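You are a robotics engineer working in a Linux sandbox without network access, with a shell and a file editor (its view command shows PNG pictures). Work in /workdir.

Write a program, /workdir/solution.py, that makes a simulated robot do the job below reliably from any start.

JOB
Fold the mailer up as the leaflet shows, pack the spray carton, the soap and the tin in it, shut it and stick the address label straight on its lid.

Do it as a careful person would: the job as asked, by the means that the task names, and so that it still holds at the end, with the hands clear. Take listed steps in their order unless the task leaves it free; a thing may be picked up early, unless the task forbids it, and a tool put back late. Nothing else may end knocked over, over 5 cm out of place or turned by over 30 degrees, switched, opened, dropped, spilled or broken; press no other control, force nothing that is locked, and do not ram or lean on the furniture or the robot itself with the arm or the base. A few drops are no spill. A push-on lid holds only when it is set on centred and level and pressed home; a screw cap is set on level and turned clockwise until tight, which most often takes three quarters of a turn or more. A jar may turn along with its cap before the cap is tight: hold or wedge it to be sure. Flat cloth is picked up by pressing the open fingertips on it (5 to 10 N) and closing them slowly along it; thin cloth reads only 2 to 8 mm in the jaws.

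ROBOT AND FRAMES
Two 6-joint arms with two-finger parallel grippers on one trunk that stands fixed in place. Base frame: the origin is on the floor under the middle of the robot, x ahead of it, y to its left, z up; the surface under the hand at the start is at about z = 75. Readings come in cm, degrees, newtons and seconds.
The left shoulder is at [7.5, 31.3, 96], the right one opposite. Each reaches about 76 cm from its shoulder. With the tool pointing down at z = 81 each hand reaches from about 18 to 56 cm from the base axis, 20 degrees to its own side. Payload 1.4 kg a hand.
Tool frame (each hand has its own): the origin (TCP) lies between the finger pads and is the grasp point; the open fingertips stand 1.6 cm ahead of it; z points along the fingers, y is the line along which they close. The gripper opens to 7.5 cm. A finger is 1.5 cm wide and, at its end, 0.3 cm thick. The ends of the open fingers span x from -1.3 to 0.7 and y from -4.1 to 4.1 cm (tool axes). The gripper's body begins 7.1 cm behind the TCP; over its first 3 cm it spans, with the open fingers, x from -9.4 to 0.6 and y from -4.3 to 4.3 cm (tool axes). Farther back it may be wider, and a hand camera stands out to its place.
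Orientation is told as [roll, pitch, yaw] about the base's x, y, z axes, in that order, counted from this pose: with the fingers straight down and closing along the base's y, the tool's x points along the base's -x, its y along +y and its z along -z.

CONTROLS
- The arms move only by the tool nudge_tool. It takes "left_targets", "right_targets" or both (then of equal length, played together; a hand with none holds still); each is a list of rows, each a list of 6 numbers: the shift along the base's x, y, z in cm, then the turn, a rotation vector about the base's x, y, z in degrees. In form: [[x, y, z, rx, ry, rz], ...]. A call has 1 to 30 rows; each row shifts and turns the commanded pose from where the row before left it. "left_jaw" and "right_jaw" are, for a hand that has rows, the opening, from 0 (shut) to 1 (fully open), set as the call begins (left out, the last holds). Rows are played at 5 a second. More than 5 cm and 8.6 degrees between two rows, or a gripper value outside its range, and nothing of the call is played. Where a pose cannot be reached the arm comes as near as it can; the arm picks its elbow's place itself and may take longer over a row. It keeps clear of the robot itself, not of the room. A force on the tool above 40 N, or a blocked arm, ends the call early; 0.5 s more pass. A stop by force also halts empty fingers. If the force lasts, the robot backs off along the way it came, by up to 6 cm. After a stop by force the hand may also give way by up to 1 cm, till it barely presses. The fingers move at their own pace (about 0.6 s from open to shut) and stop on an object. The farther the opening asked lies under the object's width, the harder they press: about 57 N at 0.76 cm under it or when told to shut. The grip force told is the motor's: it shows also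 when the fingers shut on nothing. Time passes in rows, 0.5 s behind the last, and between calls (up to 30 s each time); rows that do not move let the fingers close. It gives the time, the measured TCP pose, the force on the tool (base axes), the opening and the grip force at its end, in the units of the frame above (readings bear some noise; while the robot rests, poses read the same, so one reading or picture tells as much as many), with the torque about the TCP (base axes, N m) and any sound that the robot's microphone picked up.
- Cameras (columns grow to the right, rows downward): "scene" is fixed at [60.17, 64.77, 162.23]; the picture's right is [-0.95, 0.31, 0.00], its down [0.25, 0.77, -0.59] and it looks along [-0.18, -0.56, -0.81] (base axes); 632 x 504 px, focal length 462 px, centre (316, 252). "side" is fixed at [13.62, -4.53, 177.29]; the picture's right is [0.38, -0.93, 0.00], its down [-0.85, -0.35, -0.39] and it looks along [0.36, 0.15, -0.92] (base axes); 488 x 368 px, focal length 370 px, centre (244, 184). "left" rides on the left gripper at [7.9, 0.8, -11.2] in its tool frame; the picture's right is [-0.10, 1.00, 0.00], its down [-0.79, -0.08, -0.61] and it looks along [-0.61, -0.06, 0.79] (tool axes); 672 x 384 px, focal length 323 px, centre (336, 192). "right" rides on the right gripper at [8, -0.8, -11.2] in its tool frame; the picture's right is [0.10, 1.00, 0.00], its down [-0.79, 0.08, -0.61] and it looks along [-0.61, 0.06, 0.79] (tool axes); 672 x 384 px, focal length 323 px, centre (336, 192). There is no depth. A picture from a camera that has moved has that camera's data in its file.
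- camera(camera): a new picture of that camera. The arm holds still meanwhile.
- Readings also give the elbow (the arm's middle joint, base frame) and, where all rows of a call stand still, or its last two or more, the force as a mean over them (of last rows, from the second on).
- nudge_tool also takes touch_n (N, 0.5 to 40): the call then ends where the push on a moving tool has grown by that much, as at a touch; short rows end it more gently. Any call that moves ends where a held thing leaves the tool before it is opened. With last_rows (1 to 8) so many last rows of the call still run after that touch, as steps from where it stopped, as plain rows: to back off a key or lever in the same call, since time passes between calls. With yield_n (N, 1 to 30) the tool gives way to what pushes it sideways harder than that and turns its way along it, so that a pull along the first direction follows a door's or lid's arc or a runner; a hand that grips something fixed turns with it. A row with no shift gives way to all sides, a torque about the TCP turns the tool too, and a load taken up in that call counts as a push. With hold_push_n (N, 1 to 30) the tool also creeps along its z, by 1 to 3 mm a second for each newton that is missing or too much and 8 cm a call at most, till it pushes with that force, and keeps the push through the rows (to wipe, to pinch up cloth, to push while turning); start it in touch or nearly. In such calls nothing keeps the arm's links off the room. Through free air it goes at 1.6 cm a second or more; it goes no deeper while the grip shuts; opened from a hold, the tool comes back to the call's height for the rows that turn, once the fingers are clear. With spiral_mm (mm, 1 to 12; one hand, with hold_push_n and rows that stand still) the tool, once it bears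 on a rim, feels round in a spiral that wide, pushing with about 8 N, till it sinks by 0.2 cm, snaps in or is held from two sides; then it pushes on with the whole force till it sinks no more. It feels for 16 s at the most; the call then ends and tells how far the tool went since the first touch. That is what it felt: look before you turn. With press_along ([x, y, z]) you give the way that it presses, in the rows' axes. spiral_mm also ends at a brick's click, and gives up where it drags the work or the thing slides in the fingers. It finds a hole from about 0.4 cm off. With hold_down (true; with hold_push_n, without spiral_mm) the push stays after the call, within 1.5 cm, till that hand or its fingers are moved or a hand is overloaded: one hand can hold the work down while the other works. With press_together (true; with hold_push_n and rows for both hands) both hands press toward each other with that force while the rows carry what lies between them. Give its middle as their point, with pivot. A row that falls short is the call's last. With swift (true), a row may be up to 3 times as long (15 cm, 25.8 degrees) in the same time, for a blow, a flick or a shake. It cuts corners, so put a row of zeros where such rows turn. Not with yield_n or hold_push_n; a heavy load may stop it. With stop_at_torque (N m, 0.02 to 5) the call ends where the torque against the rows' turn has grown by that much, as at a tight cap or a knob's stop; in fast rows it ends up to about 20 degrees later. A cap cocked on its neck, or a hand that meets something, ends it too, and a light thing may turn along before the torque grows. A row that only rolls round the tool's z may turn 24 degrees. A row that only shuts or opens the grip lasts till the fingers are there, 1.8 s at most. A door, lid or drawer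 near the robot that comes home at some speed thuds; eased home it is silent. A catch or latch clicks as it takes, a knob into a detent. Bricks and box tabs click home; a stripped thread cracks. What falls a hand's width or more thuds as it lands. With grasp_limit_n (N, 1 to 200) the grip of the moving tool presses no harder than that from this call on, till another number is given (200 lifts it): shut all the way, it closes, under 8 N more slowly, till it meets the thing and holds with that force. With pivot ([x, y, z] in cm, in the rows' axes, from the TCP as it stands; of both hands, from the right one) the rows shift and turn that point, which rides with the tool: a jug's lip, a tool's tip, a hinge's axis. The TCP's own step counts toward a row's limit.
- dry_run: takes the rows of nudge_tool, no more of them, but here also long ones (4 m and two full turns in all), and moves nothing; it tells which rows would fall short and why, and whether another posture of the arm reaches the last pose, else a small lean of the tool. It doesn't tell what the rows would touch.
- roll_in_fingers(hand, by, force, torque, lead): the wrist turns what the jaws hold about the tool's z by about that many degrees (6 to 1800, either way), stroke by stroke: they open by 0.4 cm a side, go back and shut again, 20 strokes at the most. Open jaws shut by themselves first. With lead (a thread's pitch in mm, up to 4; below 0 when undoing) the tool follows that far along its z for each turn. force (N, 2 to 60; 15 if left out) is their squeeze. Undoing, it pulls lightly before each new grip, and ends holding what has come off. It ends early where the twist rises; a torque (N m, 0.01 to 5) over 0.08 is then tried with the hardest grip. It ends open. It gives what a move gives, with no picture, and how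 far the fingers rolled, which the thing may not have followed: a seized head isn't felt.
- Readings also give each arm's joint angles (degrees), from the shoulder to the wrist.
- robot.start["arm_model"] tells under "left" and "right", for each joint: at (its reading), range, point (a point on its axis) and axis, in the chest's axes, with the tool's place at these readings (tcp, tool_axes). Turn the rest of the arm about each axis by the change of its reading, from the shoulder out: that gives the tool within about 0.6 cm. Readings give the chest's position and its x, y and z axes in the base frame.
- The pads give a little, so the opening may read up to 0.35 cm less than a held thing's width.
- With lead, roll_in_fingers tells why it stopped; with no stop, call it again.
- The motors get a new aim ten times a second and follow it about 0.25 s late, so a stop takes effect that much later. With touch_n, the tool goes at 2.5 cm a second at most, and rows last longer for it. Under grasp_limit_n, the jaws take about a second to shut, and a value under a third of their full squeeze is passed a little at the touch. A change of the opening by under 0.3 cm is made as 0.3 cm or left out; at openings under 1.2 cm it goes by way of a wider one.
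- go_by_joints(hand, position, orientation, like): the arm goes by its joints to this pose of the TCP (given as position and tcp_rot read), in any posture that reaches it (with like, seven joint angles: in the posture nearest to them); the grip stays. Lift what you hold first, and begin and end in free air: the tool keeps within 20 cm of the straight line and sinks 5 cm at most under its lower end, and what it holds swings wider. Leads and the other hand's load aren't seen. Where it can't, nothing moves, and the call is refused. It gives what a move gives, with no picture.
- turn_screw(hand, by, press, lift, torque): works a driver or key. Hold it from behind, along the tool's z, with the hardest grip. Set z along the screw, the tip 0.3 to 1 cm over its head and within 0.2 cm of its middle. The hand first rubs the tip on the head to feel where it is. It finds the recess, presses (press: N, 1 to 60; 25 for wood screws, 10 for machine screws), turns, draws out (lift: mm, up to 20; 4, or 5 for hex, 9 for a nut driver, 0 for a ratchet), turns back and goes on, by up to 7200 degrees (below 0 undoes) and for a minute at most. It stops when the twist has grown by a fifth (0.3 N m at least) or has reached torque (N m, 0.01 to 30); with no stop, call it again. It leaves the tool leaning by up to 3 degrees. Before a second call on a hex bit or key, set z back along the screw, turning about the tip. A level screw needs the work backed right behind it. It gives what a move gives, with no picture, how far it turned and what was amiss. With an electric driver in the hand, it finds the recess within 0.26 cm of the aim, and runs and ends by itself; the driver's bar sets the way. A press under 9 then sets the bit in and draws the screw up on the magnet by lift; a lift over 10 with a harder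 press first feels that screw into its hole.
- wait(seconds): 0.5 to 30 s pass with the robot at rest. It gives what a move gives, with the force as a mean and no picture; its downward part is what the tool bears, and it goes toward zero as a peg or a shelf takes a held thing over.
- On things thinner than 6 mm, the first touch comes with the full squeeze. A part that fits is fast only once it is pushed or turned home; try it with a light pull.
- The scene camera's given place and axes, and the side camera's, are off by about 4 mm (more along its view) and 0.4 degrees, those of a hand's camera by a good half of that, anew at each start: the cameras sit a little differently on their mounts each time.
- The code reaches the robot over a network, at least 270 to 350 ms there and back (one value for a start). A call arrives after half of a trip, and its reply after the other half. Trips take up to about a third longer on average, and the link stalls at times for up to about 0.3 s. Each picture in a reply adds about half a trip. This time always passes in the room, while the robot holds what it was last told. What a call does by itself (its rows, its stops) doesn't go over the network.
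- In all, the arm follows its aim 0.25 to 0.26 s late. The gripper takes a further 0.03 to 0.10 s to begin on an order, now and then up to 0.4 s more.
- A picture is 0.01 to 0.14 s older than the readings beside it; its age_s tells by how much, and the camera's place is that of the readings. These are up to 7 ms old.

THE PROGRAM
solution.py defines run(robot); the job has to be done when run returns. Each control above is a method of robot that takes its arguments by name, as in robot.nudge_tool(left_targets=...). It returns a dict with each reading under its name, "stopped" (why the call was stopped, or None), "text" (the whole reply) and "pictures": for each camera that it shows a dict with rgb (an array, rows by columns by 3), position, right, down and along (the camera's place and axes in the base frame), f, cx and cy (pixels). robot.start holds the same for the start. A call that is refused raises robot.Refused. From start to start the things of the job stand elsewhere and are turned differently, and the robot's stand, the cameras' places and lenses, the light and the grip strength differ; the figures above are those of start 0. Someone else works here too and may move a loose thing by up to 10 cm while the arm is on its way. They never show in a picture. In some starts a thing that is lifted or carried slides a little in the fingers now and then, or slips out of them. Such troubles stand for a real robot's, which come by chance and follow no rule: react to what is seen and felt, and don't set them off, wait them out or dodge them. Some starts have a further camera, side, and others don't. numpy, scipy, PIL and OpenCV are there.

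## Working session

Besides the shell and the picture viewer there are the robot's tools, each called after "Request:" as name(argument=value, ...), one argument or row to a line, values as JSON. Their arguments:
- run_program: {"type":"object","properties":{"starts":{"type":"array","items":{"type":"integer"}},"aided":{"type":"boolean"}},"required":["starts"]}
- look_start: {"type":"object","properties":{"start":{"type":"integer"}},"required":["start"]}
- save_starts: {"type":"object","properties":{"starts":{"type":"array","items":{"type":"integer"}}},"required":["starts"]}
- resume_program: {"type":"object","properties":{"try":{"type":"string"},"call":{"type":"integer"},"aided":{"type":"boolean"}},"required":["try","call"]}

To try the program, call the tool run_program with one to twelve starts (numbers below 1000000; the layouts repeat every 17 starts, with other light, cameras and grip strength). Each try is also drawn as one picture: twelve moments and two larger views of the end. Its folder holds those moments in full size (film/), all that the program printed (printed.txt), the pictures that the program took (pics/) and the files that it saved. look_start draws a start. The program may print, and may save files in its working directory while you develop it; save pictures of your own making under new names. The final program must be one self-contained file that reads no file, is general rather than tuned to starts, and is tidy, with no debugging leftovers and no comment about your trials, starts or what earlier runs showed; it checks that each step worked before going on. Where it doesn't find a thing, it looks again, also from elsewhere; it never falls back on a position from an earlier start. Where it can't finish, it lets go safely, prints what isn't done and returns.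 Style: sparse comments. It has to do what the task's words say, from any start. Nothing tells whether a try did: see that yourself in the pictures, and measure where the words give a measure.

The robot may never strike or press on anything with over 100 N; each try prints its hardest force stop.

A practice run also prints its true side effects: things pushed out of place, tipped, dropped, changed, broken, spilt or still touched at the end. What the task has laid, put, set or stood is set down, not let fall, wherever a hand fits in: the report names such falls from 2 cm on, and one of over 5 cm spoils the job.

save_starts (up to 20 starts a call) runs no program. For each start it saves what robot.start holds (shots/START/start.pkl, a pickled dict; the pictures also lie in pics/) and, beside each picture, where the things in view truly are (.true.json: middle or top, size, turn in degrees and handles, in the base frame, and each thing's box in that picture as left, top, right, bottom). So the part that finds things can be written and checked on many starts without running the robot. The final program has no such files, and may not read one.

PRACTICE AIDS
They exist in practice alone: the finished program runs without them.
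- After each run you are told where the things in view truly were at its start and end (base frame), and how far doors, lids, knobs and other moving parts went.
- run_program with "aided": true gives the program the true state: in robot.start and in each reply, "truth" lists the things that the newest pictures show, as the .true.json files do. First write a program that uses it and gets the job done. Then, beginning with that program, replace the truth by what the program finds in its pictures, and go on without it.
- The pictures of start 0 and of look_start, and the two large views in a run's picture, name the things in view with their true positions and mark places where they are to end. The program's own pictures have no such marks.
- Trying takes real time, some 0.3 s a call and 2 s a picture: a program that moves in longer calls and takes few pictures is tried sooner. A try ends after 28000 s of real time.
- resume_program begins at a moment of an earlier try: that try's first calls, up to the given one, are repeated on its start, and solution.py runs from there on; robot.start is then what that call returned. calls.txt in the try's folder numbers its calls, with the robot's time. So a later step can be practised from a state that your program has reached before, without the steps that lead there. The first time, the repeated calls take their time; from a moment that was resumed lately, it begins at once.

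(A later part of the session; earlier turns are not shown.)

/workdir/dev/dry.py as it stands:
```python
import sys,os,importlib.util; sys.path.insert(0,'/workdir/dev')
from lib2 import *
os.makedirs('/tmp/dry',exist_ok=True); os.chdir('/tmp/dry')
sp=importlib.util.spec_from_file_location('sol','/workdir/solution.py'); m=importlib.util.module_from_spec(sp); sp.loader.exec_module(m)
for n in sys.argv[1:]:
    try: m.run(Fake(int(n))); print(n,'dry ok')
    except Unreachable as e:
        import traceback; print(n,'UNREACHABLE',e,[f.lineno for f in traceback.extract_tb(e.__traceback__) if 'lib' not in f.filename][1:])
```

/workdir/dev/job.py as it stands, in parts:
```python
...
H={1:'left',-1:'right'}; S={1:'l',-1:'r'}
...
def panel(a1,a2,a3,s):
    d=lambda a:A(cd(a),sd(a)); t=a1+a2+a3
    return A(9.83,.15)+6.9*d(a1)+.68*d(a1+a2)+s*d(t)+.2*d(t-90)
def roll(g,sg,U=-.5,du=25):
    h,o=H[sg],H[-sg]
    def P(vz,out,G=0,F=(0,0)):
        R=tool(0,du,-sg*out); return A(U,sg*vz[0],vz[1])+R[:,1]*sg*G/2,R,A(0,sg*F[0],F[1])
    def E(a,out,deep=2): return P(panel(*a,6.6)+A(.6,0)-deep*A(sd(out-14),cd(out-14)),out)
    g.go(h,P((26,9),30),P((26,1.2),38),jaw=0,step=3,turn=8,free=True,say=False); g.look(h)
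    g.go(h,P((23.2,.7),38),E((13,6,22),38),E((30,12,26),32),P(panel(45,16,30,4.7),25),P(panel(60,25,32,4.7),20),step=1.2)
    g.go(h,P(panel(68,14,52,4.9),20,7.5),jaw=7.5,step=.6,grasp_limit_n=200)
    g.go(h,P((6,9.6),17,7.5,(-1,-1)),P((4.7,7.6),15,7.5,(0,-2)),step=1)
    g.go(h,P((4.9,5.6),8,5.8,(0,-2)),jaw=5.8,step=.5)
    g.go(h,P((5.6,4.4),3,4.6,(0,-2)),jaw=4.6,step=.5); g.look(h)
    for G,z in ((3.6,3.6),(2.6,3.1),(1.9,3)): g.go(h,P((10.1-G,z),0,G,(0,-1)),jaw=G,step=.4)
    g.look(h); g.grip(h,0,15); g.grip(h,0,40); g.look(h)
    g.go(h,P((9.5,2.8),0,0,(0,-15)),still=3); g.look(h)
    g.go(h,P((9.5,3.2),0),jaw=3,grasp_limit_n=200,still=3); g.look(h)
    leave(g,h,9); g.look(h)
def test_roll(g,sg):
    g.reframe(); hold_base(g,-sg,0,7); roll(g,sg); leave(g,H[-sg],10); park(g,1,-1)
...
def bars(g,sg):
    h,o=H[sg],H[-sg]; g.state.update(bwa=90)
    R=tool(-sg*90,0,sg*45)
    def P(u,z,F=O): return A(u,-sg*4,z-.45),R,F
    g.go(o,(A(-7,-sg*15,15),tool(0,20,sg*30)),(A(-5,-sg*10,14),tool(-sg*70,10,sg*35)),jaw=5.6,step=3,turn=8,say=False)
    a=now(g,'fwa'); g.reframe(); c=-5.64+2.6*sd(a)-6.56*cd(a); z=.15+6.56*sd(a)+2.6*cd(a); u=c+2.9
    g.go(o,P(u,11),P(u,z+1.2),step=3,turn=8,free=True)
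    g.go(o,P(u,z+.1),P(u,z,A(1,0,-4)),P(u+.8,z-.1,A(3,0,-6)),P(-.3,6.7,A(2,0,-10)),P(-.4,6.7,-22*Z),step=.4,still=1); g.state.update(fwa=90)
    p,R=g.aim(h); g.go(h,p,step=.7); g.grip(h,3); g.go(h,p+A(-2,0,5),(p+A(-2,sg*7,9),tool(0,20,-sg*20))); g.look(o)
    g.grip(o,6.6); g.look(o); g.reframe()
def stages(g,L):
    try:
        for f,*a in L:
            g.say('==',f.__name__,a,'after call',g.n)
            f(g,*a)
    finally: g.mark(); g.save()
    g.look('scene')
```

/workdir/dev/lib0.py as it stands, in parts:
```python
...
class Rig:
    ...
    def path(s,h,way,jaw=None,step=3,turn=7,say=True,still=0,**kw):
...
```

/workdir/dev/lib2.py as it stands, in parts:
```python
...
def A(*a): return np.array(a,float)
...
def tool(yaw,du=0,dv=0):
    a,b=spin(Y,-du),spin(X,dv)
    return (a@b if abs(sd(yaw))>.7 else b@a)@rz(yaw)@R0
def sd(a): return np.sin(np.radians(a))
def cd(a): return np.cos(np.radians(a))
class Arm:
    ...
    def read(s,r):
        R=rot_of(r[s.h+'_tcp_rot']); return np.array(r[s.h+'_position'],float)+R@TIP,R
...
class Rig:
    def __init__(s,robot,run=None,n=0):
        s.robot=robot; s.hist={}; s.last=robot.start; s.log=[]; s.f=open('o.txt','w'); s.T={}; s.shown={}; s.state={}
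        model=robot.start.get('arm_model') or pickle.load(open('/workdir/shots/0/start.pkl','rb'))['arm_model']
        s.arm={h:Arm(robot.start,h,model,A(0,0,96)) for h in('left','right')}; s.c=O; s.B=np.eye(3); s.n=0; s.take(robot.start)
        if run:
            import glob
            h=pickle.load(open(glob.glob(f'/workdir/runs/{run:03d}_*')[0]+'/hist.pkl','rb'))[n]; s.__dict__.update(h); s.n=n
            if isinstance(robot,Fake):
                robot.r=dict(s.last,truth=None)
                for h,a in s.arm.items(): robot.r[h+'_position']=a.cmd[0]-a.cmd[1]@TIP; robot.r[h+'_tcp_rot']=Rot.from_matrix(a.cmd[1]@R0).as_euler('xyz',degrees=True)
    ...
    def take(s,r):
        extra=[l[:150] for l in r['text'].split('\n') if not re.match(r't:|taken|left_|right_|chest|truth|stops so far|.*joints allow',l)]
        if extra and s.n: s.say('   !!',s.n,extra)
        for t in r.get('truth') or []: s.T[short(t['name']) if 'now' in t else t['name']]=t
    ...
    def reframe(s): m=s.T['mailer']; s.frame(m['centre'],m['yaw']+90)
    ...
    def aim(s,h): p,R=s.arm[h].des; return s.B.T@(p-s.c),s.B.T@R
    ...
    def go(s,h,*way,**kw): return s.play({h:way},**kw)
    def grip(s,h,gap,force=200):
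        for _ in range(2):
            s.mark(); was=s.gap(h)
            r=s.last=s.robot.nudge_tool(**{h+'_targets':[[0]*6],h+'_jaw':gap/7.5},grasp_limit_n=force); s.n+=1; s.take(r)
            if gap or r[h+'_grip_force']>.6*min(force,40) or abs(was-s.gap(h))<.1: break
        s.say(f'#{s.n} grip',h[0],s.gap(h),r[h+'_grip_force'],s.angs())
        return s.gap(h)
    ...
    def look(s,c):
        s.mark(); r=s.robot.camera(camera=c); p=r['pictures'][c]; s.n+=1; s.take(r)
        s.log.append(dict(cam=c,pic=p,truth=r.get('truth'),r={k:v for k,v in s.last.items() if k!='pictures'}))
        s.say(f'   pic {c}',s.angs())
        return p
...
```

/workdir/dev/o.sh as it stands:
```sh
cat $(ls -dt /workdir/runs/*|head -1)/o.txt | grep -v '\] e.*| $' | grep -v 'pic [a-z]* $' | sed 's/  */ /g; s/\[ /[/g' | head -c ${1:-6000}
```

```bash
cd /workdir; python3 - <<'E'
s=open('dev/job.py').read()
i=s.index('def roll'); j=s.index('def test_roll')
s=s[:i]+'''def roll(g,sg):
    h,o=H[sg],H[-sg]
    def P(vz,out,G=0,F=(0,0),U=-.5,du=25):
        R=tool(0,du,-sg*out); return A(U,sg*vz[0],vz[1])+R[:,1]*sg*G/2,R,A(0,sg*F[0],F[1])
    def E(a,out,deep=2): return P(panel(*a,6.6)+A(.6,0)-deep*A(sd(out-14),cd(out-14)),out)
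    def top(z,F=0,G=0): return P((9.5 if not G else 10.1-G,z),0,G,(0,-F),2.7,45)
    g.go(h,P((26,9),30),P((26,1.2),38),jaw=0,step=3,turn=8,free=True,say=False)
    g.go(h,P((23.2,.7),38),E((13,6,22),38),E((30,12,26),32),P(panel(45,16,30,4.7),25),P(panel(60,25,32,4.7),20),step=1.2)
    g.go(h,P(panel(68,14,52,4.9),20,7.5),jaw=7.5,step=.6,grasp_limit_n=200)
    g.go(h,P((6,9.6),17,7.5,(-1,-1)),P((4.7,7.6),15,7.5,(0,-2)),step=1)
    g.go(h,P((4.9,5.6),8,5.8,(0,-2)),jaw=5.8,step=.5)
    g.go(h,P((5.6,4.4),3,4.6,(0,-2)),jaw=4.6,step=.5)
    g.go(h,top(3.6,1,3.8),jaw=3.8,step=.8,turn=5)
    g.go(h,top(3.2),jaw=0,step=.3,grasp_limit_n=7,still=3); g.grip(h,0,7); g.heard=''
    g.go(h,top(2.2),top(2.2,24),step=.5,still=1)
    if 'click' not in g.heard: g.grip(h,1.25)
    g.go(h,top(2.2,30),still=1); g.go(h,top(2.3,10)); g.grip(h,0,30)
def unbar(g,sg):
    o=H[-sg]; p,R=g.aim(o); g.go(o,p,p+3*Z,(A(-5,-sg*10,14),tool(-sg*70,10,sg*35)),(A(-7,-sg*15,15),tool(0,20,sg*30)),step=3,turn=8,say=False); g.reframe()
def off_wall(g,sg):
    h=H[sg]; p,R=g.aim(h); g.go(h,p+.5*Z,say=False); g.grip(h,3.5); g.go(h,(p+A(-2.5,0,7),tool(0,35)),(p+A(-7,sg*3,11),tool(0,20)))
'''+s[j:]
s=s.replace("    g.grip(o,6.6); g.look(o); g.reframe()","    g.go(o,P(-.5,6.7,A(-2.5,0,-20)),jaw=6.8,still=2); g.reframe()")
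open('dev/job.py','w').write(s)
s=open('dev/lib2.py').read()
s=s.replace("        if extra and s.n:","        s.heard+=' '.join(l for l in extra if 'heard' in l)\n        if extra and s.n:").replace("s.hist={};","s.hist={}; s.heard='';")
open('dev/lib2.py','w').write(s)
E
cat > solution.py <<'E'
import sys; sys.path.insert(0,'/workdir/dev')
from job import *
def run(robot):
    g=Rig(robot,51,104)
    stages(g,[(bars,-1),(roll,-1),(unbar,-1),(roll,1),(off_wall,-1),(off_wall,1),(park,1,-1)])
E
python3 dev/dry.py 3
```

```text
  L 159 l 18 finger+:lfea[3-18] finger-:lbea[12-18]
  L 160 r 4 finger-:rbea[1-4] tip-:rbea[1-4]
  L 161 l 21 finger+:lfea[1-8] finger-:li[1-13] finger-:llwi[1-11] finger-:tuck[13-14] slide:li[12-12] slide:llwi[4-11]
  L 122 r 20 finger+:riwa[3-3] tip+:riwa[3-4] tip-:riwa[4-5]
  L 128 r 5 finger+:rbea[3-5] finger-:rbea[1-4] tip+:rbea[3-5] tip-:rbea[1-4]
  L 129 r 10 finger+:rbea[1-10] finger+:rfea[1-10] tip+:rbea[1-10]
  L 131 r 2 finger+:rbea[1-2] finger+:rfea[1-2] tip+:rbea[1-2]
  L 131 r 7 finger+:rbea[1-7] finger+:rfea[1-7] tip+:rbea[1-7]
  L 122 l 20 finger-:liwa[3-3] tip+:liwa[4-5] tip-:liwa[3-4]
  L 128 l 5 finger+:lbea[1-5] finger-:lbea[4-5] tip+:lbea[1-5] tip-:lbea[4-5]
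  L 129 l 10 finger+:lbea[1-10] finger-:lbea[1-10] finger-:lfea[1-10] tip+:lbea[1-10] tip-:lbea[1-10]
  L 131 l 2 finger-:lfea[1-2]
  L 131 l 7 finger-:lfea[1-7]
  L 135 r 4 finger+:rbea[1-4] finger+:rfea[1-3] tip+:rbea[1-4]
  L 135 l 4 finger+:lbea[1-4] finger-:lbea[1-4] finger-:lfea[1-3] tip+:lbea[1-4] tip-:lbea[1-4]
3 dry ok
```

```bash
cd /workdir; python3 - <<'E'
s=open('dev/job.py').read()
s=s.replace("g.go(o,p,p+3*Z,(A(-5,-sg*10,14),tool(-sg*70,10,sg*35))","g.go(o,p,p+A(-.3,0,1.5),p+A(-4,0,4),(A(-6,-sg*10,14),tool(-sg*70,10,sg*35))")
s=s.replace("jaw=6.8,still=2); g.reframe()","jaw=6.8,still=2); g.reframe(); g.state.update(fwa=86,bwa=86)")
open('dev/job.py','w').write(s)
E
python3 dev/dry.py 3 | grep -v "ea\[" ; grep -n "def unbar" dev/job.py
```

```text
  L 122 r 20 finger+:riwa[3-3] tip+:riwa[3-4] tip-:riwa[4-5]
  L 122 l 20 finger-:liwa[3-3] tip+:liwa[4-5] tip-:liwa[3-4]
3 dry ok
132:def unbar(g,sg):
```

Request:
resume_program(
  try="051_start3",
  call=104,
  aided=true,
)

```text
start 3: the program crashed; ended at 273 s after 8 calls; force stops 0; side effects: order box front is still touched; picture: runs/061_start3/film.png
truly, at the start (base frame, cm): mailer middle [40.2, 9.3, 75.1], turned -89.0 degrees; spray carton middle [42.0, 47.9, 75.9], turned -149.0 degrees; mailer inside top [40.6, 9.3, 75.3], turned -89.0 degrees; soap middle [31.4, -19.2, 75.8], turned 57.0 degrees; tin middle [29.3, 31.5, 75.8], turned 24.0 degrees; address label middle [54.8, -23.6, 82.5], turned -67.0 degrees; mailer left front ear middle [30.9, 21.1, 75.1], turned to -0.0 degrees (shut 90.0, open 0.0); mailer right front ear middle [31.5, -2.9, 75.1], turned to -0.0 degrees (shut 90.0, open 0.0); mailer left outer wall middle [39.9, 22.6, 75.1], turned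 to -0.0 degrees (shut 90.0, open 0.0); mailer left wall top middle [39.8, 26.3, 75.1], turned to 0.0 degrees (shut 90.0, open 0.0); mailer left inner wall middle [39.7, 30.1, 75.1], turned to 0.0 degrees (shut 90.0, open 0.0); mailer front wall middle [31.1, 9.1, 75.1], turned to 0.0 degrees (shut 90.0, open 0.0); mailer right wall top middle [40.6, -7.8, 75.1], turned to 0.0 degrees (shut 90.0, open 0.0); mailer right outer wall middle [40.5, -4.0, 75.1], turned to -0.0 degrees (shut 90.0, open 0.0); mailer right inner wall middle [40.6, -11.5, 75.1], turned to 0.0 degrees (shut 90.0, open 0.0); mailer left back ear middle [48.9, 21.5, 75.1], turned to 0.0 degrees (shut 90.0, open 0.0)
truly, at the end (base frame, cm): mailer middle [31.2, 7.6, 75.1], turned -103.0 degrees; spray carton middle [42.0, 47.9, 75.9], turned -149.0 degrees; mailer inside top [31.6, 7.5, 75.3], turned -103.0 degrees; soap middle [31.4, -19.2, 75.8], turned 57.0 degrees; tin middle [29.3, 31.5, 75.8], turned 24.0 degrees; address label middle [54.8, -23.6, 82.5], turned -67.0 degrees; mailer left front ear middle [28.2, 19.4, 79.1], turned to 59.4 degrees (shut 90.0, open 0.0); mailer front wall middle [23.9, 9.3, 78.1], turned to 58.2 degrees (shut 90.0, open 0.0); mailer right lid wing middle [43.0, -6.7, 83.5], turned to 1.2 degrees (shut 90.0, open 0.0); mailer left outer wall middle [34.2, 20.6, 75.2], turned to 0.0 degrees (shut 90.0, open 0.0); mailer left back ear middle [39.6, 15.5, 79.2], turned to 87.3 degrees (shut 90.0, open 0.0); mailer back wall middle [39.2, 5.7, 77.5], turned to 42.4 degrees (shut 90.0, open 0.0); mailer left wall top middle [35.1, 24.2, 75.2], turned to 0.6 degrees (shut 90.0, open 0.0); mailer right back ear middle [35.2, -3.1, 79.2], turned to 88.9 degrees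 (shut 90.0, open 0.0); mailer right front ear middle [24.0, 0.1, 79.3], turned to 102.7 degrees (shut 90.0, open 0.0); mailer left inner wall middle [35.9, 27.7, 76.3], turned to 19.4 degrees (shut 90.0, open 0.0)
truly, parts that move: mailer left front ear turns from 90 (shut) to 0 (open) degrees: -0 at the start, -0 to 103.6 on the way, 59.4 at the end; mailer right front ear turns from 90 (shut) to 0 (open) degrees: -0 at the start, -0 to 103.2 on the way, 102.7 at the end; mailer left outer wall turns from 90 (shut) to 0 (open) degrees: -0 at the start, -0 to 0.1 on the way, 0 at the end; mailer left wall top turns from 90 (shut) to 0 (open) degrees: 0 at the start, 0 to 0.6 on the way, 0.6 at the end; mailer left inner wall turns from 90 (shut) to 0 (open) degrees: 0 at the start, 0 to 19.7 on the way, 19.4 at the end; mailer front wall turns from 90 (shut) to 0 (open) degrees: 0 at the start, 0 to 92.5 on the way, 58.2 at the end; mailer right wall top turns from 90 (shut) to 0 (open) degrees: 0 at the start, 0 to 6.6 on the way, 6.5 at the end; mailer right outer wall turns from 90 (shut) to 0 (open) degrees: -0 at the start, -0 to 0.1 on the way, 0.1 at the end
Traceback (most recent call last):
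  File "solution.py", line 5, in run
    stages(g,[(bars,-1),(roll,-1),(unbar,-1),(roll,1),(off_wall,-1),(off_wall,1),(park,1,-1)])
    ~~~~~~^^^^^^^^^^^^^^^^^^^^^^^^^^^^^^^^^^^^^^^^^^^^^^^^^^^^^^^^^^^^^^^^^^^^^^^^^^^^^^^^^^^^
  File "/workdir/dev/job.py", line 166, in stages
    f(g,*a)
    ~^^^^^^
  File "/workdir/dev/job.py", line 121, in roll
    g.go(h,P((26,9),30),P((26,1.2),38),jaw=0,step=3,turn=8,free=True,say=False)
    ~~~~^^^^^^^^^^^^^^^^^^^^^^^^^^^^^^^^^^^^^^^^^^^^^^^^^^^^^^^^^^^^^^^^^^^^^^^
  File "/workdir/dev/lib2.py", line 133, in go
    def go(s,h,*way,**kw): return s.play({h:way},**kw)
                                  ~~~~~~^^^^^^^^^^^^^^
  File "/workdir/dev/lib2.py", line 110, in play
    rows={h:[arms[h].row(*P[min(j,len(P)-1)]) for j in range(n)] for h,P in plans.items()}
             ~~~~~~~~~~~^^^^^^^^^^^^^^^^^^^^^
  File "/workdir/dev/lib2.py", line 59, in row
    if e>.15 or q[2]<36: raise Unreachable(f'{s.h} {p} z{R[:,2]} q{q}')
                         ^^^^^^^^^^^^^^^^^^^^^^^^^^^^^^^^^^^^^^^^^^^^^^
lib2.Unreachable: right [ 24.86 -17.62  78.8 ] z[ 0.53  0.42 -0.74] q[ 12.27 -12.49 173.   -24.25  72.93  39.49]
```

```bash
cd /workdir; sh dev/o.sh
```

```text
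== bars [-1] after call 104
#106 l [-2.7 4. 8. ] e [0.3 -0.1 0.5] F [1 0 1] g 5.63 | @=(38.1, 5.9, 75.1, 6, 0) bwa=92 fwa=69 lbea=86 lfea=103 li=-1 liwa=20 lwto=1 rbea=89 rfea=103 riwa=13 rlwi=1 rwto=6
#107 l [-0.4 4. 6.2] e [0.2 0.5 -0.7] F [1 0 22] g 5.6 | fwa=92 lfea=100
#108 r [2.9 -8.8 4.2] e [-0.1 0.1 0.5] F [-5 -3 6] g 0.23 | @=(38.2, 5.9, 75.1, 6, 0)
#109 grip r 3.02 0.2 
 !! 112 ["left hand out of reach, approached as far as the arm can: row 16 (row 16: the arm would meet the robot's body; short by 0.2 cm and 6.0 degrees)"]
#112 l [-7.7 8.8 1.2] e [-0. -0. -0.] F [2 -2 0] g 6.81 | @=(31.2, 7.6, 75.1, -13, 0) bwa=42 fwa=58 lbea=87 lfea=59 liwa=19
== roll [-1] after call 112
```

```bash
cd /workdir; cat solution.py; cat dev/job.py
```

```text
import sys; sys.path.insert(0,'/workdir/dev')
from job import *
def run(robot):
    g=Rig(robot,51,104)
    stages(g,[(bars,-1),(roll,-1),(unbar,-1),(roll,1),(off_wall,-1),(off_wall,1),(park,1,-1)])
import sys; sys.path.insert(0,'/workdir/dev')
from lib2 import *
H={1:'left',-1:'right'}; S={1:'l',-1:'r'}
def now(g,k,d=0): return g.T[k]['now'] if k in g.T else d
def torque(a,length,rest=None):
    return .03*length*(min(a,13+.43*(a-13)) if rest is None else a-rest)
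def park(g,*sides,z=18):
    g.play({H[sg]:[(A(*g.aim(H[sg])[0][:2],max(g.aim(H[sg])[0][2],z-6)),None),(g.B.T@(A(27,sg*28+g.c[1]/2,75+z)-g.c),g.B.T@tool(0))] for sg in sides},step=4,turn=8,say=False)
def press(g,h,p,R,F=18,jaw=0,z=10):
    p=A(*p); g.go(h,(p+z*Z,R),p+1.3*Z,jaw=jaw,step=3,turn=8,say=False,free=True); g.go(h,p,(p,None,-F*Z),step=.7)
def leave(g,h,d=7):
    p,R=g.aim(h); g.go(h,p,p-R[:,2]*d,say=False)
def place(g,target,V=14):
    g.reframe(); c0=g.c.copy(); a0=np.degrees(np.arctan2(g.B[1,0],g.B[0,0])); P={sg:A(0,V*sg,.3) for sg in H}
    R={s:g.B.T@tool(0,15,-s*(14-V)*2) for s in H}
    g.play({H[s]:[(P[s]+10*Z,R[s]),P[s]+1.3*Z] for s in H},jaw=0,step=3,say=False,free=True)
    g.play({H[s]:[P[s],(P[s],None,-8*Z)] for s in H},step=.7,say=False)
    d=g.B.T@(A(*target,75)-c0); n=6
    def at(s,t):
        Q=rz(-a0*t); way=Q@P[s]+d*t; v=rz(-a0*(t+.01))@P[s]+d*(t+.01)-way
        return way,R[s],-8*Z+3*v/(np.linalg.norm(v)+1e-3)
    g.play({H[s]:[at(s,k/n) for k in range(1,n+1)] for s in H},step=1,turn=3,still=1)
    g.play({H[s]:[at(s,1)[0],at(s,1)[0]+10*Z] for s in H}); g.reframe()
class Flap:
    GAP=5
    def __init__(s,u,v,L,length):
        s.sg=np.sign(v); s.hinge=A(u,v,.15); s.d=Y*s.sg; s.L=L; s.length=length; s.h=H[s.sg]
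    def at(s,a,r,tilt,along=0,across=0,off=0,down=0):
        Q=spin(X*s.sg,a); T=spin(X*s.sg,-tilt)
        return s.hinge+Q@(s.d*r-Z*(.15+off))-T@s.d*s.GAP/2,T@tool(0,6),Q@(Z*across-s.d*along)-down*Z
    def lift(s,g,P=8.5):
        h,L=s.h,s.L
        for i in range(4):
            g.reframe()
            g.go(h,*[s.at(0,L+1.1,8,off=-z) for z in ((9,1.2) if i==0 else (2.5,1.2))],jaw=s.GAP,step=3,turn=8,free=True,say=False)
            g.go(h,s.at(0,L+1.1,8,down=4),s.at(0,L-.2,8,3.5,down=4),s.at(0,L,8,P,down=4),step=.5,still=1,say=False)
            d0=(g.tip(h)-g.aim(h)[0])@s.d
            g.go(h,s.at(0,L,8,P,down=2),s.at(0,L,8,P),s.at(8,L,8,P,1),step=.2)
            d1=(g.tip(h)-g.aim(h)[0])@s.d; g.say('pick',round(d0,1),round(d1,1))
            if d1>-2.2: return True
            g.go(h,s.at(0,L,8,off=-2.5),say=False)
    def push(s,a,r): return torque(a,s.length)/r
def flaps(g,sg):
    h,o=H[sg],H[-sg]; g.reframe()
    press(g,o,(7,-sg*3.5,.3),tool(0,20,sg*30),20)
    f=Flap(1,17.1*sg,6.9,11); L=f.L; g.look(h)
    f.lift(g)
    g.go(h,*[f.at(a,L,8,9,1.5) for a in(20,30,40,50,60)],step=.8)
    g.go(h,f.at(45,L,8,2),f.at(30,L+1,8),f.at(35,L+3,8),step=1.5)
    f=Flap(8.5,9.48*sg,5.12,6.3); L=f.L
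    f.lift(g)
    g.go(h,*[f.at(a,L,8,9,1.5) for a in(18,28,38)],step=.6)
    g.go(h,f.at(25,L,8,3),f.at(15,L+1,8),f.at(3,L+1.3,28),f.at(0,L+.8,30,down=1),step=1)
    g.go(h,f.at(0,L-.6,30,2,down=1),f.at(15,L-1,30,2,1),*[f.at(a,3.8,30,1,f.push(a,3.8)) for a in(30,45,65)],step=.7)
    g.go(h,*[f.at(a,3.8,np.interp(a,[90,150],[28,18]),0,f.push(a,3.8),.15) for a in np.linspace(80,172,8)],f.at(176,3.8,18,0,12,.15),step=1.2,still=3)
    g.go(h,*[f.at(a,r,20) for a,r in((172,3.8),(150,3.8),(120,4),(90,4.5),(80,8))],step=1.5)
    leave(g,o,9); g.look(h); park(g,1,-1)
def ear_pose(sg,a,F=O,back=0,e=97,du=None):
    R=tool(0,du or np.interp(a,[0,40,90],[5,42,48])); Q=spin(Y,-a); arm=Q@A(4.6,0,3.6)
    return (A(5.64,sg*(9.48+3.6*cd(e)),.15)+arm+R[:,2]*(1-back),R,F)
def grip_ear(g,sg,a,force,du=None):
    h=H[sg]
    g.go(h,ear_pose(sg,a,back=9,du=du),ear_pose(sg,a,back=4,du=du),jaw=4,step=4,turn=8,free=True,say=False); g.go(h,ear_pose(sg,a,du=du),free=True,say=False,step=1.5); g.look(h)
    g.grip(h,0,force)
def ear_force(a,T,down):
    arm=spin(Y,-a)@A(4.6,0,3.6); n=unit(A(-arm[2],0,arm[0]))
    return n*(T+down*arm[0])/np.linalg.norm(arm)-down*Z
def back_wall(g,sg):
    h,o=H[sg],H[-sg]
    g.reframe(); press(g,o,(2,-1*sg,.3),tool(0,30,28*sg),20); grip_ear(g,sg,0,10)
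    F=lambda a,k=1:ear_force(a,(torque(a,19)+np.interp(a,[35,50],[0,14]))*k,0)
    for b in (33,66,99): g.go(h,*[ear_pose(sg,a,F(a)) for a in np.linspace(b-33,b,5)[1:]],step=1,brace=o)
    g.go(h,*[ear_pose(sg,a,F(a,(a-45)/45)) for a in(75,60,45)],step=1.5,brace=o)
    g.grip(h,4); leave(g,h); leave(g,o); park(g,1,-1)
def front_wall(g,sg):
    o,h=H[sg],H[-sg]; V=-sg*5.5; G=5; g.reframe()
    def pad(p,du,out,F=O,G=G): R=tool(90*sg,du,sg*out); return A(*p)+R[:,1]*G/2*-sg,R,F
    grip_ear(g,sg,0,30,24); p,R,_=ear_pose(sg,0,du=24); hinge=A(12.53,0,.15)
    pitch=lambda t:(hinge+spin(Y,t)@(p-hinge),spin(Y,t)@R)
    g.go(o,pitch(7),pitch(15),step=1,turn=3,still=1)
    g.go(h,pad((-12.9,V,13),5,15,G=7.5),pad((-12.9,V,8),15,15,G=7.5),jaw=7.5,step=3,turn=8,free=True,say=False); g.look(h)
    g.go(h,pad((-12.8,V,4.7),20,15,G=7.5),pad((-10.9,V,3.8),20,15,G=7.5),step=1)
    g.play({h:[g.aim(h)],o:[pitch(15),pitch(8)]},jaw={h:0},step=.5,turn=2,grasp_limit_n=30)
    g.grip(h,0,30); g.grip(o,3); leave(g,o,6)
    g.go(h,pad((-5.64,V,5.6),0,25,G=0),step=1,turn=4)
    g.go(h,pad((-5.64,V,3.2),0,25,G=0),step=1)
    hold_base(g,sg)
    def P(a,r,out,du,f=1,along=0):
        Q=spin(Y,a); return pad(A(-5.64,V,.15)+Q@A(-r,0,-.2),du,out,Q@A(along*f,0,f*torque(a,19)/r))
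    g.reframe()
    g.go(h,P(85,3.6,28,3,.3),P(80,5.9,30,12,.6,-3),jaw=G,brace=o,step=1)
    g.go(h,*[P(a,5.7,30,10,1.1) for a in(90,105,118,127)],brace=o,step=1)
    g.wait(20)
    g.go(h,*[P(a,r,30,10,f) for a,r,f in((115,5.7,.7),(100,5.7,.3),(80,5.7,0))],on_wall(-sg,0,4.5),brace=o,step=1.5)
    g.grip(h,0,40); leave(g,o,10); g.by(h,O); g.go(h,(g.aim(h)[0],None,-10*Z))
def on_wall(sg,n,v,r=4.3,F=O,out=30):
    return A(-5.64,sg*v,.15)+spin(Y,-11)@A(n,0,r),tool(-sg*90,11,-sg*out),A(F[0],F[1]*sg,0)
def hold_base(g,sg,u=1.5,v=5):
    o=H[sg]; spot=A(u,v*sg,.3); R=tool(-90*sg,0,-30*sg)
    g.go(o,(spot-10*R[:,2],R),spot+1.5*Z,jaw=0,step=3,turn=8,free=True,say=False)
    g.go(o,spot,(spot,None,-18*Z),step=.7)
def front_ear(g,sg):
    h,o=H[sg],H[-sg]; g.reframe()
    def P(n,v,G=5.4,r=4.3,F=O): return on_wall(sg,n-G/2,v,r,F,34)
    g.go(h,P(-2.2,16,r=11),P(-2.2,13.5),jaw=5.4,step=3,turn=8,free=True,say=False); g.look(h)
    g.go(h,P(0,13.5,F=(.5,0)),P(2,13.1,F=(1.5,-.5)),P(3.3,11.9,F=(1.5,-1)),P(3.4,10.2,F=(.5,-2)),step=1,brace=o)
    g.go(h,P(3.3,9.8,4.2,F=(0,-2)),P(3.3,7.8,4.2,F=(0,-3)),jaw=4.2,step=.7,brace=o,grasp_limit_n=200)
    g.go(h,P(.1,7,0),jaw=0,step=.3,brace=o,grasp_limit_n=30); g.grip(h,0,30)
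def let_go(g,sg,ear=True):
    h=H[sg]; p=g.aim(h)[0]; v=abs(p[1])
    g.go(h,on_wall(sg,0,v),on_wall(sg,1,v),jaw=4.2,step=.4,grasp_limit_n=200); g.go(h,on_wall(sg,1,v+1,8.5),on_wall(sg,1,v+3,12))
def panel(a1,a2,a3,s):
    d=lambda a:A(cd(a),sd(a)); t=a1+a2+a3
    return A(9.83,.15)+6.9*d(a1)+.68*d(a1+a2)+s*d(t)+.2*d(t-90)
def roll(g,sg):
    h,o=H[sg],H[-sg]
    def P(vz,out,G=0,F=(0,0),U=-.5,du=25):
        R=tool(0,du,-sg*out); return A(U,sg*vz[0],vz[1])+R[:,1]*sg*G/2,R,A(0,sg*F[0],F[1])
    def E(a,out,deep=2): return P(panel(*a,6.6)+A(.6,0)-deep*A(sd(out-14),cd(out-14)),out)
    def top(z,F=0,G=0): return P((9.5 if not G else 10.1-G,z),0,G,(0,-F),2.7,45)
    g.go(h,P((26,9),30),P((26,1.2),38),jaw=0,step=3,turn=8,free=True,say=False)
    g.go(h,P((23.2,.7),38),E((13,6,22),38),E((30,12,26),32),P(panel(45,16,30,4.7),25),P(panel(60,25,32,4.7),20),step=1.2)
    g.go(h,P(panel(68,14,52,4.9),20,7.5),jaw=7.5,step=.6,grasp_limit_n=200)
    g.go(h,P((6,9.6),17,7.5,(-1,-1)),P((4.7,7.6),15,7.5,(0,-2)),step=1)
    g.go(h,P((4.9,5.6),8,5.8,(0,-2)),jaw=5.8,step=.5)
    g.go(h,P((5.6,4.4),3,4.6,(0,-2)),jaw=4.6,step=.5)
    g.go(h,top(3.6,1,3.8),jaw=3.8,step=.8,turn=5)
    g.go(h,top(3.2),jaw=0,step=.3,grasp_limit_n=7,still=3); g.grip(h,0,7); g.heard=''
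    g.go(h,top(2.2),top(2.2,24),step=.5,still=1)
    if 'click' not in g.heard: g.grip(h,1.25)
    g.go(h,top(2.2,30),still=1); g.go(h,top(2.3,10)); g.grip(h,0,30)
def unbar(g,sg):
    o=H[-sg]; p,R=g.aim(o); g.go(o,p,p+A(-.3,0,1.5),p+A(-4,0,4),(A(-6,-sg*10,14),tool(-sg*70,10,sg*35)),(A(-7,-sg*15,15),tool(0,20,sg*30)),step=3,turn=8,say=False); g.reframe()
def off_wall(g,sg):
    h=H[sg]; p,R=g.aim(h); g.go(h,p+.5*Z,say=False); g.grip(h,3.5); g.go(h,(p+A(-2.5,0,7),tool(0,35)),(p+A(-7,sg*3,11),tool(0,20)))
def test_roll(g,sg):
    g.reframe(); hold_base(g,-sg,0,7); roll(g,sg); leave(g,H[-sg],10); park(g,1,-1)
def front(g,sg):
    front_wall(g,sg); front_ear(g,sg); g.go(H[sg],(g.aim(H[sg])[0],None,-10*Z)); let_go(g,-sg)
    front_ear(g,-sg); g.go(H[-sg],(g.aim(H[-sg])[0],None,-10*Z)); let_go(g,sg); g.reframe(); hold_base(g,sg,1,5); let_go(g,-sg); leave(g,H[sg],10); g.look(H[sg]); park(g,1,-1)
def on_ear(sg,a,du,down=0,back=0):
    R=tool(0,du); return A(5.64,sg*9.4,.15)+spin(Y,-a)@A(4.4,0,3.2)-R[:,2]*back,R,-down*Z
def take_ear(g,sg,a,du,force=40):
    h=H[sg]; g.go(h,on_ear(sg,a,du+3,back=8),on_ear(sg,a,du+1,back=3),jaw=4,step=4,turn=8,free=True,say=False)
    g.go(h,on_ear(sg,a,du),free=True,step=1.5); return g.grip(h,0,force)
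def back_up(g,sg):
    h,o=H[sg],H[-sg]; g.reframe()
    take_ear(g,-sg,0,2); g.go(o,*[on_ear(-sg,a,a+2,4) for a in(10,20,30,40,50)],turn=5,still=1)
    g.reframe(); g.state.update(bwa=48); take_ear(g,sg,48,6)
    g.grip(o,4); g.go(o,on_ear(-sg,50,50,back=4),(A(-3,-sg*14,14),tool(0,30,sg*10)),say=False)
    g.go(h,*[on_ear(sg,a,a-42,F) for a,F in((58,4),(70,5),(82,7),(90,10),(96,12))],turn=5,still=1); g.reframe()
def bars(g,sg):
    h,o=H[sg],H[-sg]; g.state.update(bwa=90)
    R=tool(-sg*90,0,sg*45)
    def P(u,z,F=O): return A(u,-sg*4,z-.45),R,F
    g.go(o,(A(-7,-sg*15,15),tool(0,20,sg*30)),(A(-5,-sg*10,14),tool(-sg*70,10,sg*35)),jaw=5.6,step=3,turn=8,say=False)
    a=now(g,'fwa'); g.reframe(); c=-5.64+2.6*sd(a)-6.56*cd(a); z=.15+6.56*sd(a)+2.6*cd(a); u=c+2.9
    g.go(o,P(u,11),P(u,z+1.2),step=3,turn=8,free=True)
    g.go(o,P(u,z+.1),P(u,z,A(1,0,-4)),P(u+.8,z-.1,A(3,0,-6)),P(-.3,6.7,A(2,0,-10)),P(-.4,6.7,-22*Z),step=.4,still=1); g.state.update(fwa=90)
    p,R=g.aim(h); g.go(h,p,step=.7); g.grip(h,3); g.go(h,p+A(-2,0,5),(p+A(-2,sg*7,9),tool(0,20,-sg*20))); g.look(o)
    g.go(o,P(-.5,6.7,A(-2.5,0,-20)),jaw=6.8,still=2); g.reframe(); g.state.update(fwa=86,bwa=86)
def stages(g,L):
    try:
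        for f,*a in L:
            g.say('==',f.__name__,a,'after call',g.n)
            f(g,*a)
    finally: g.mark(); g.save()
    g.look('scene')
```

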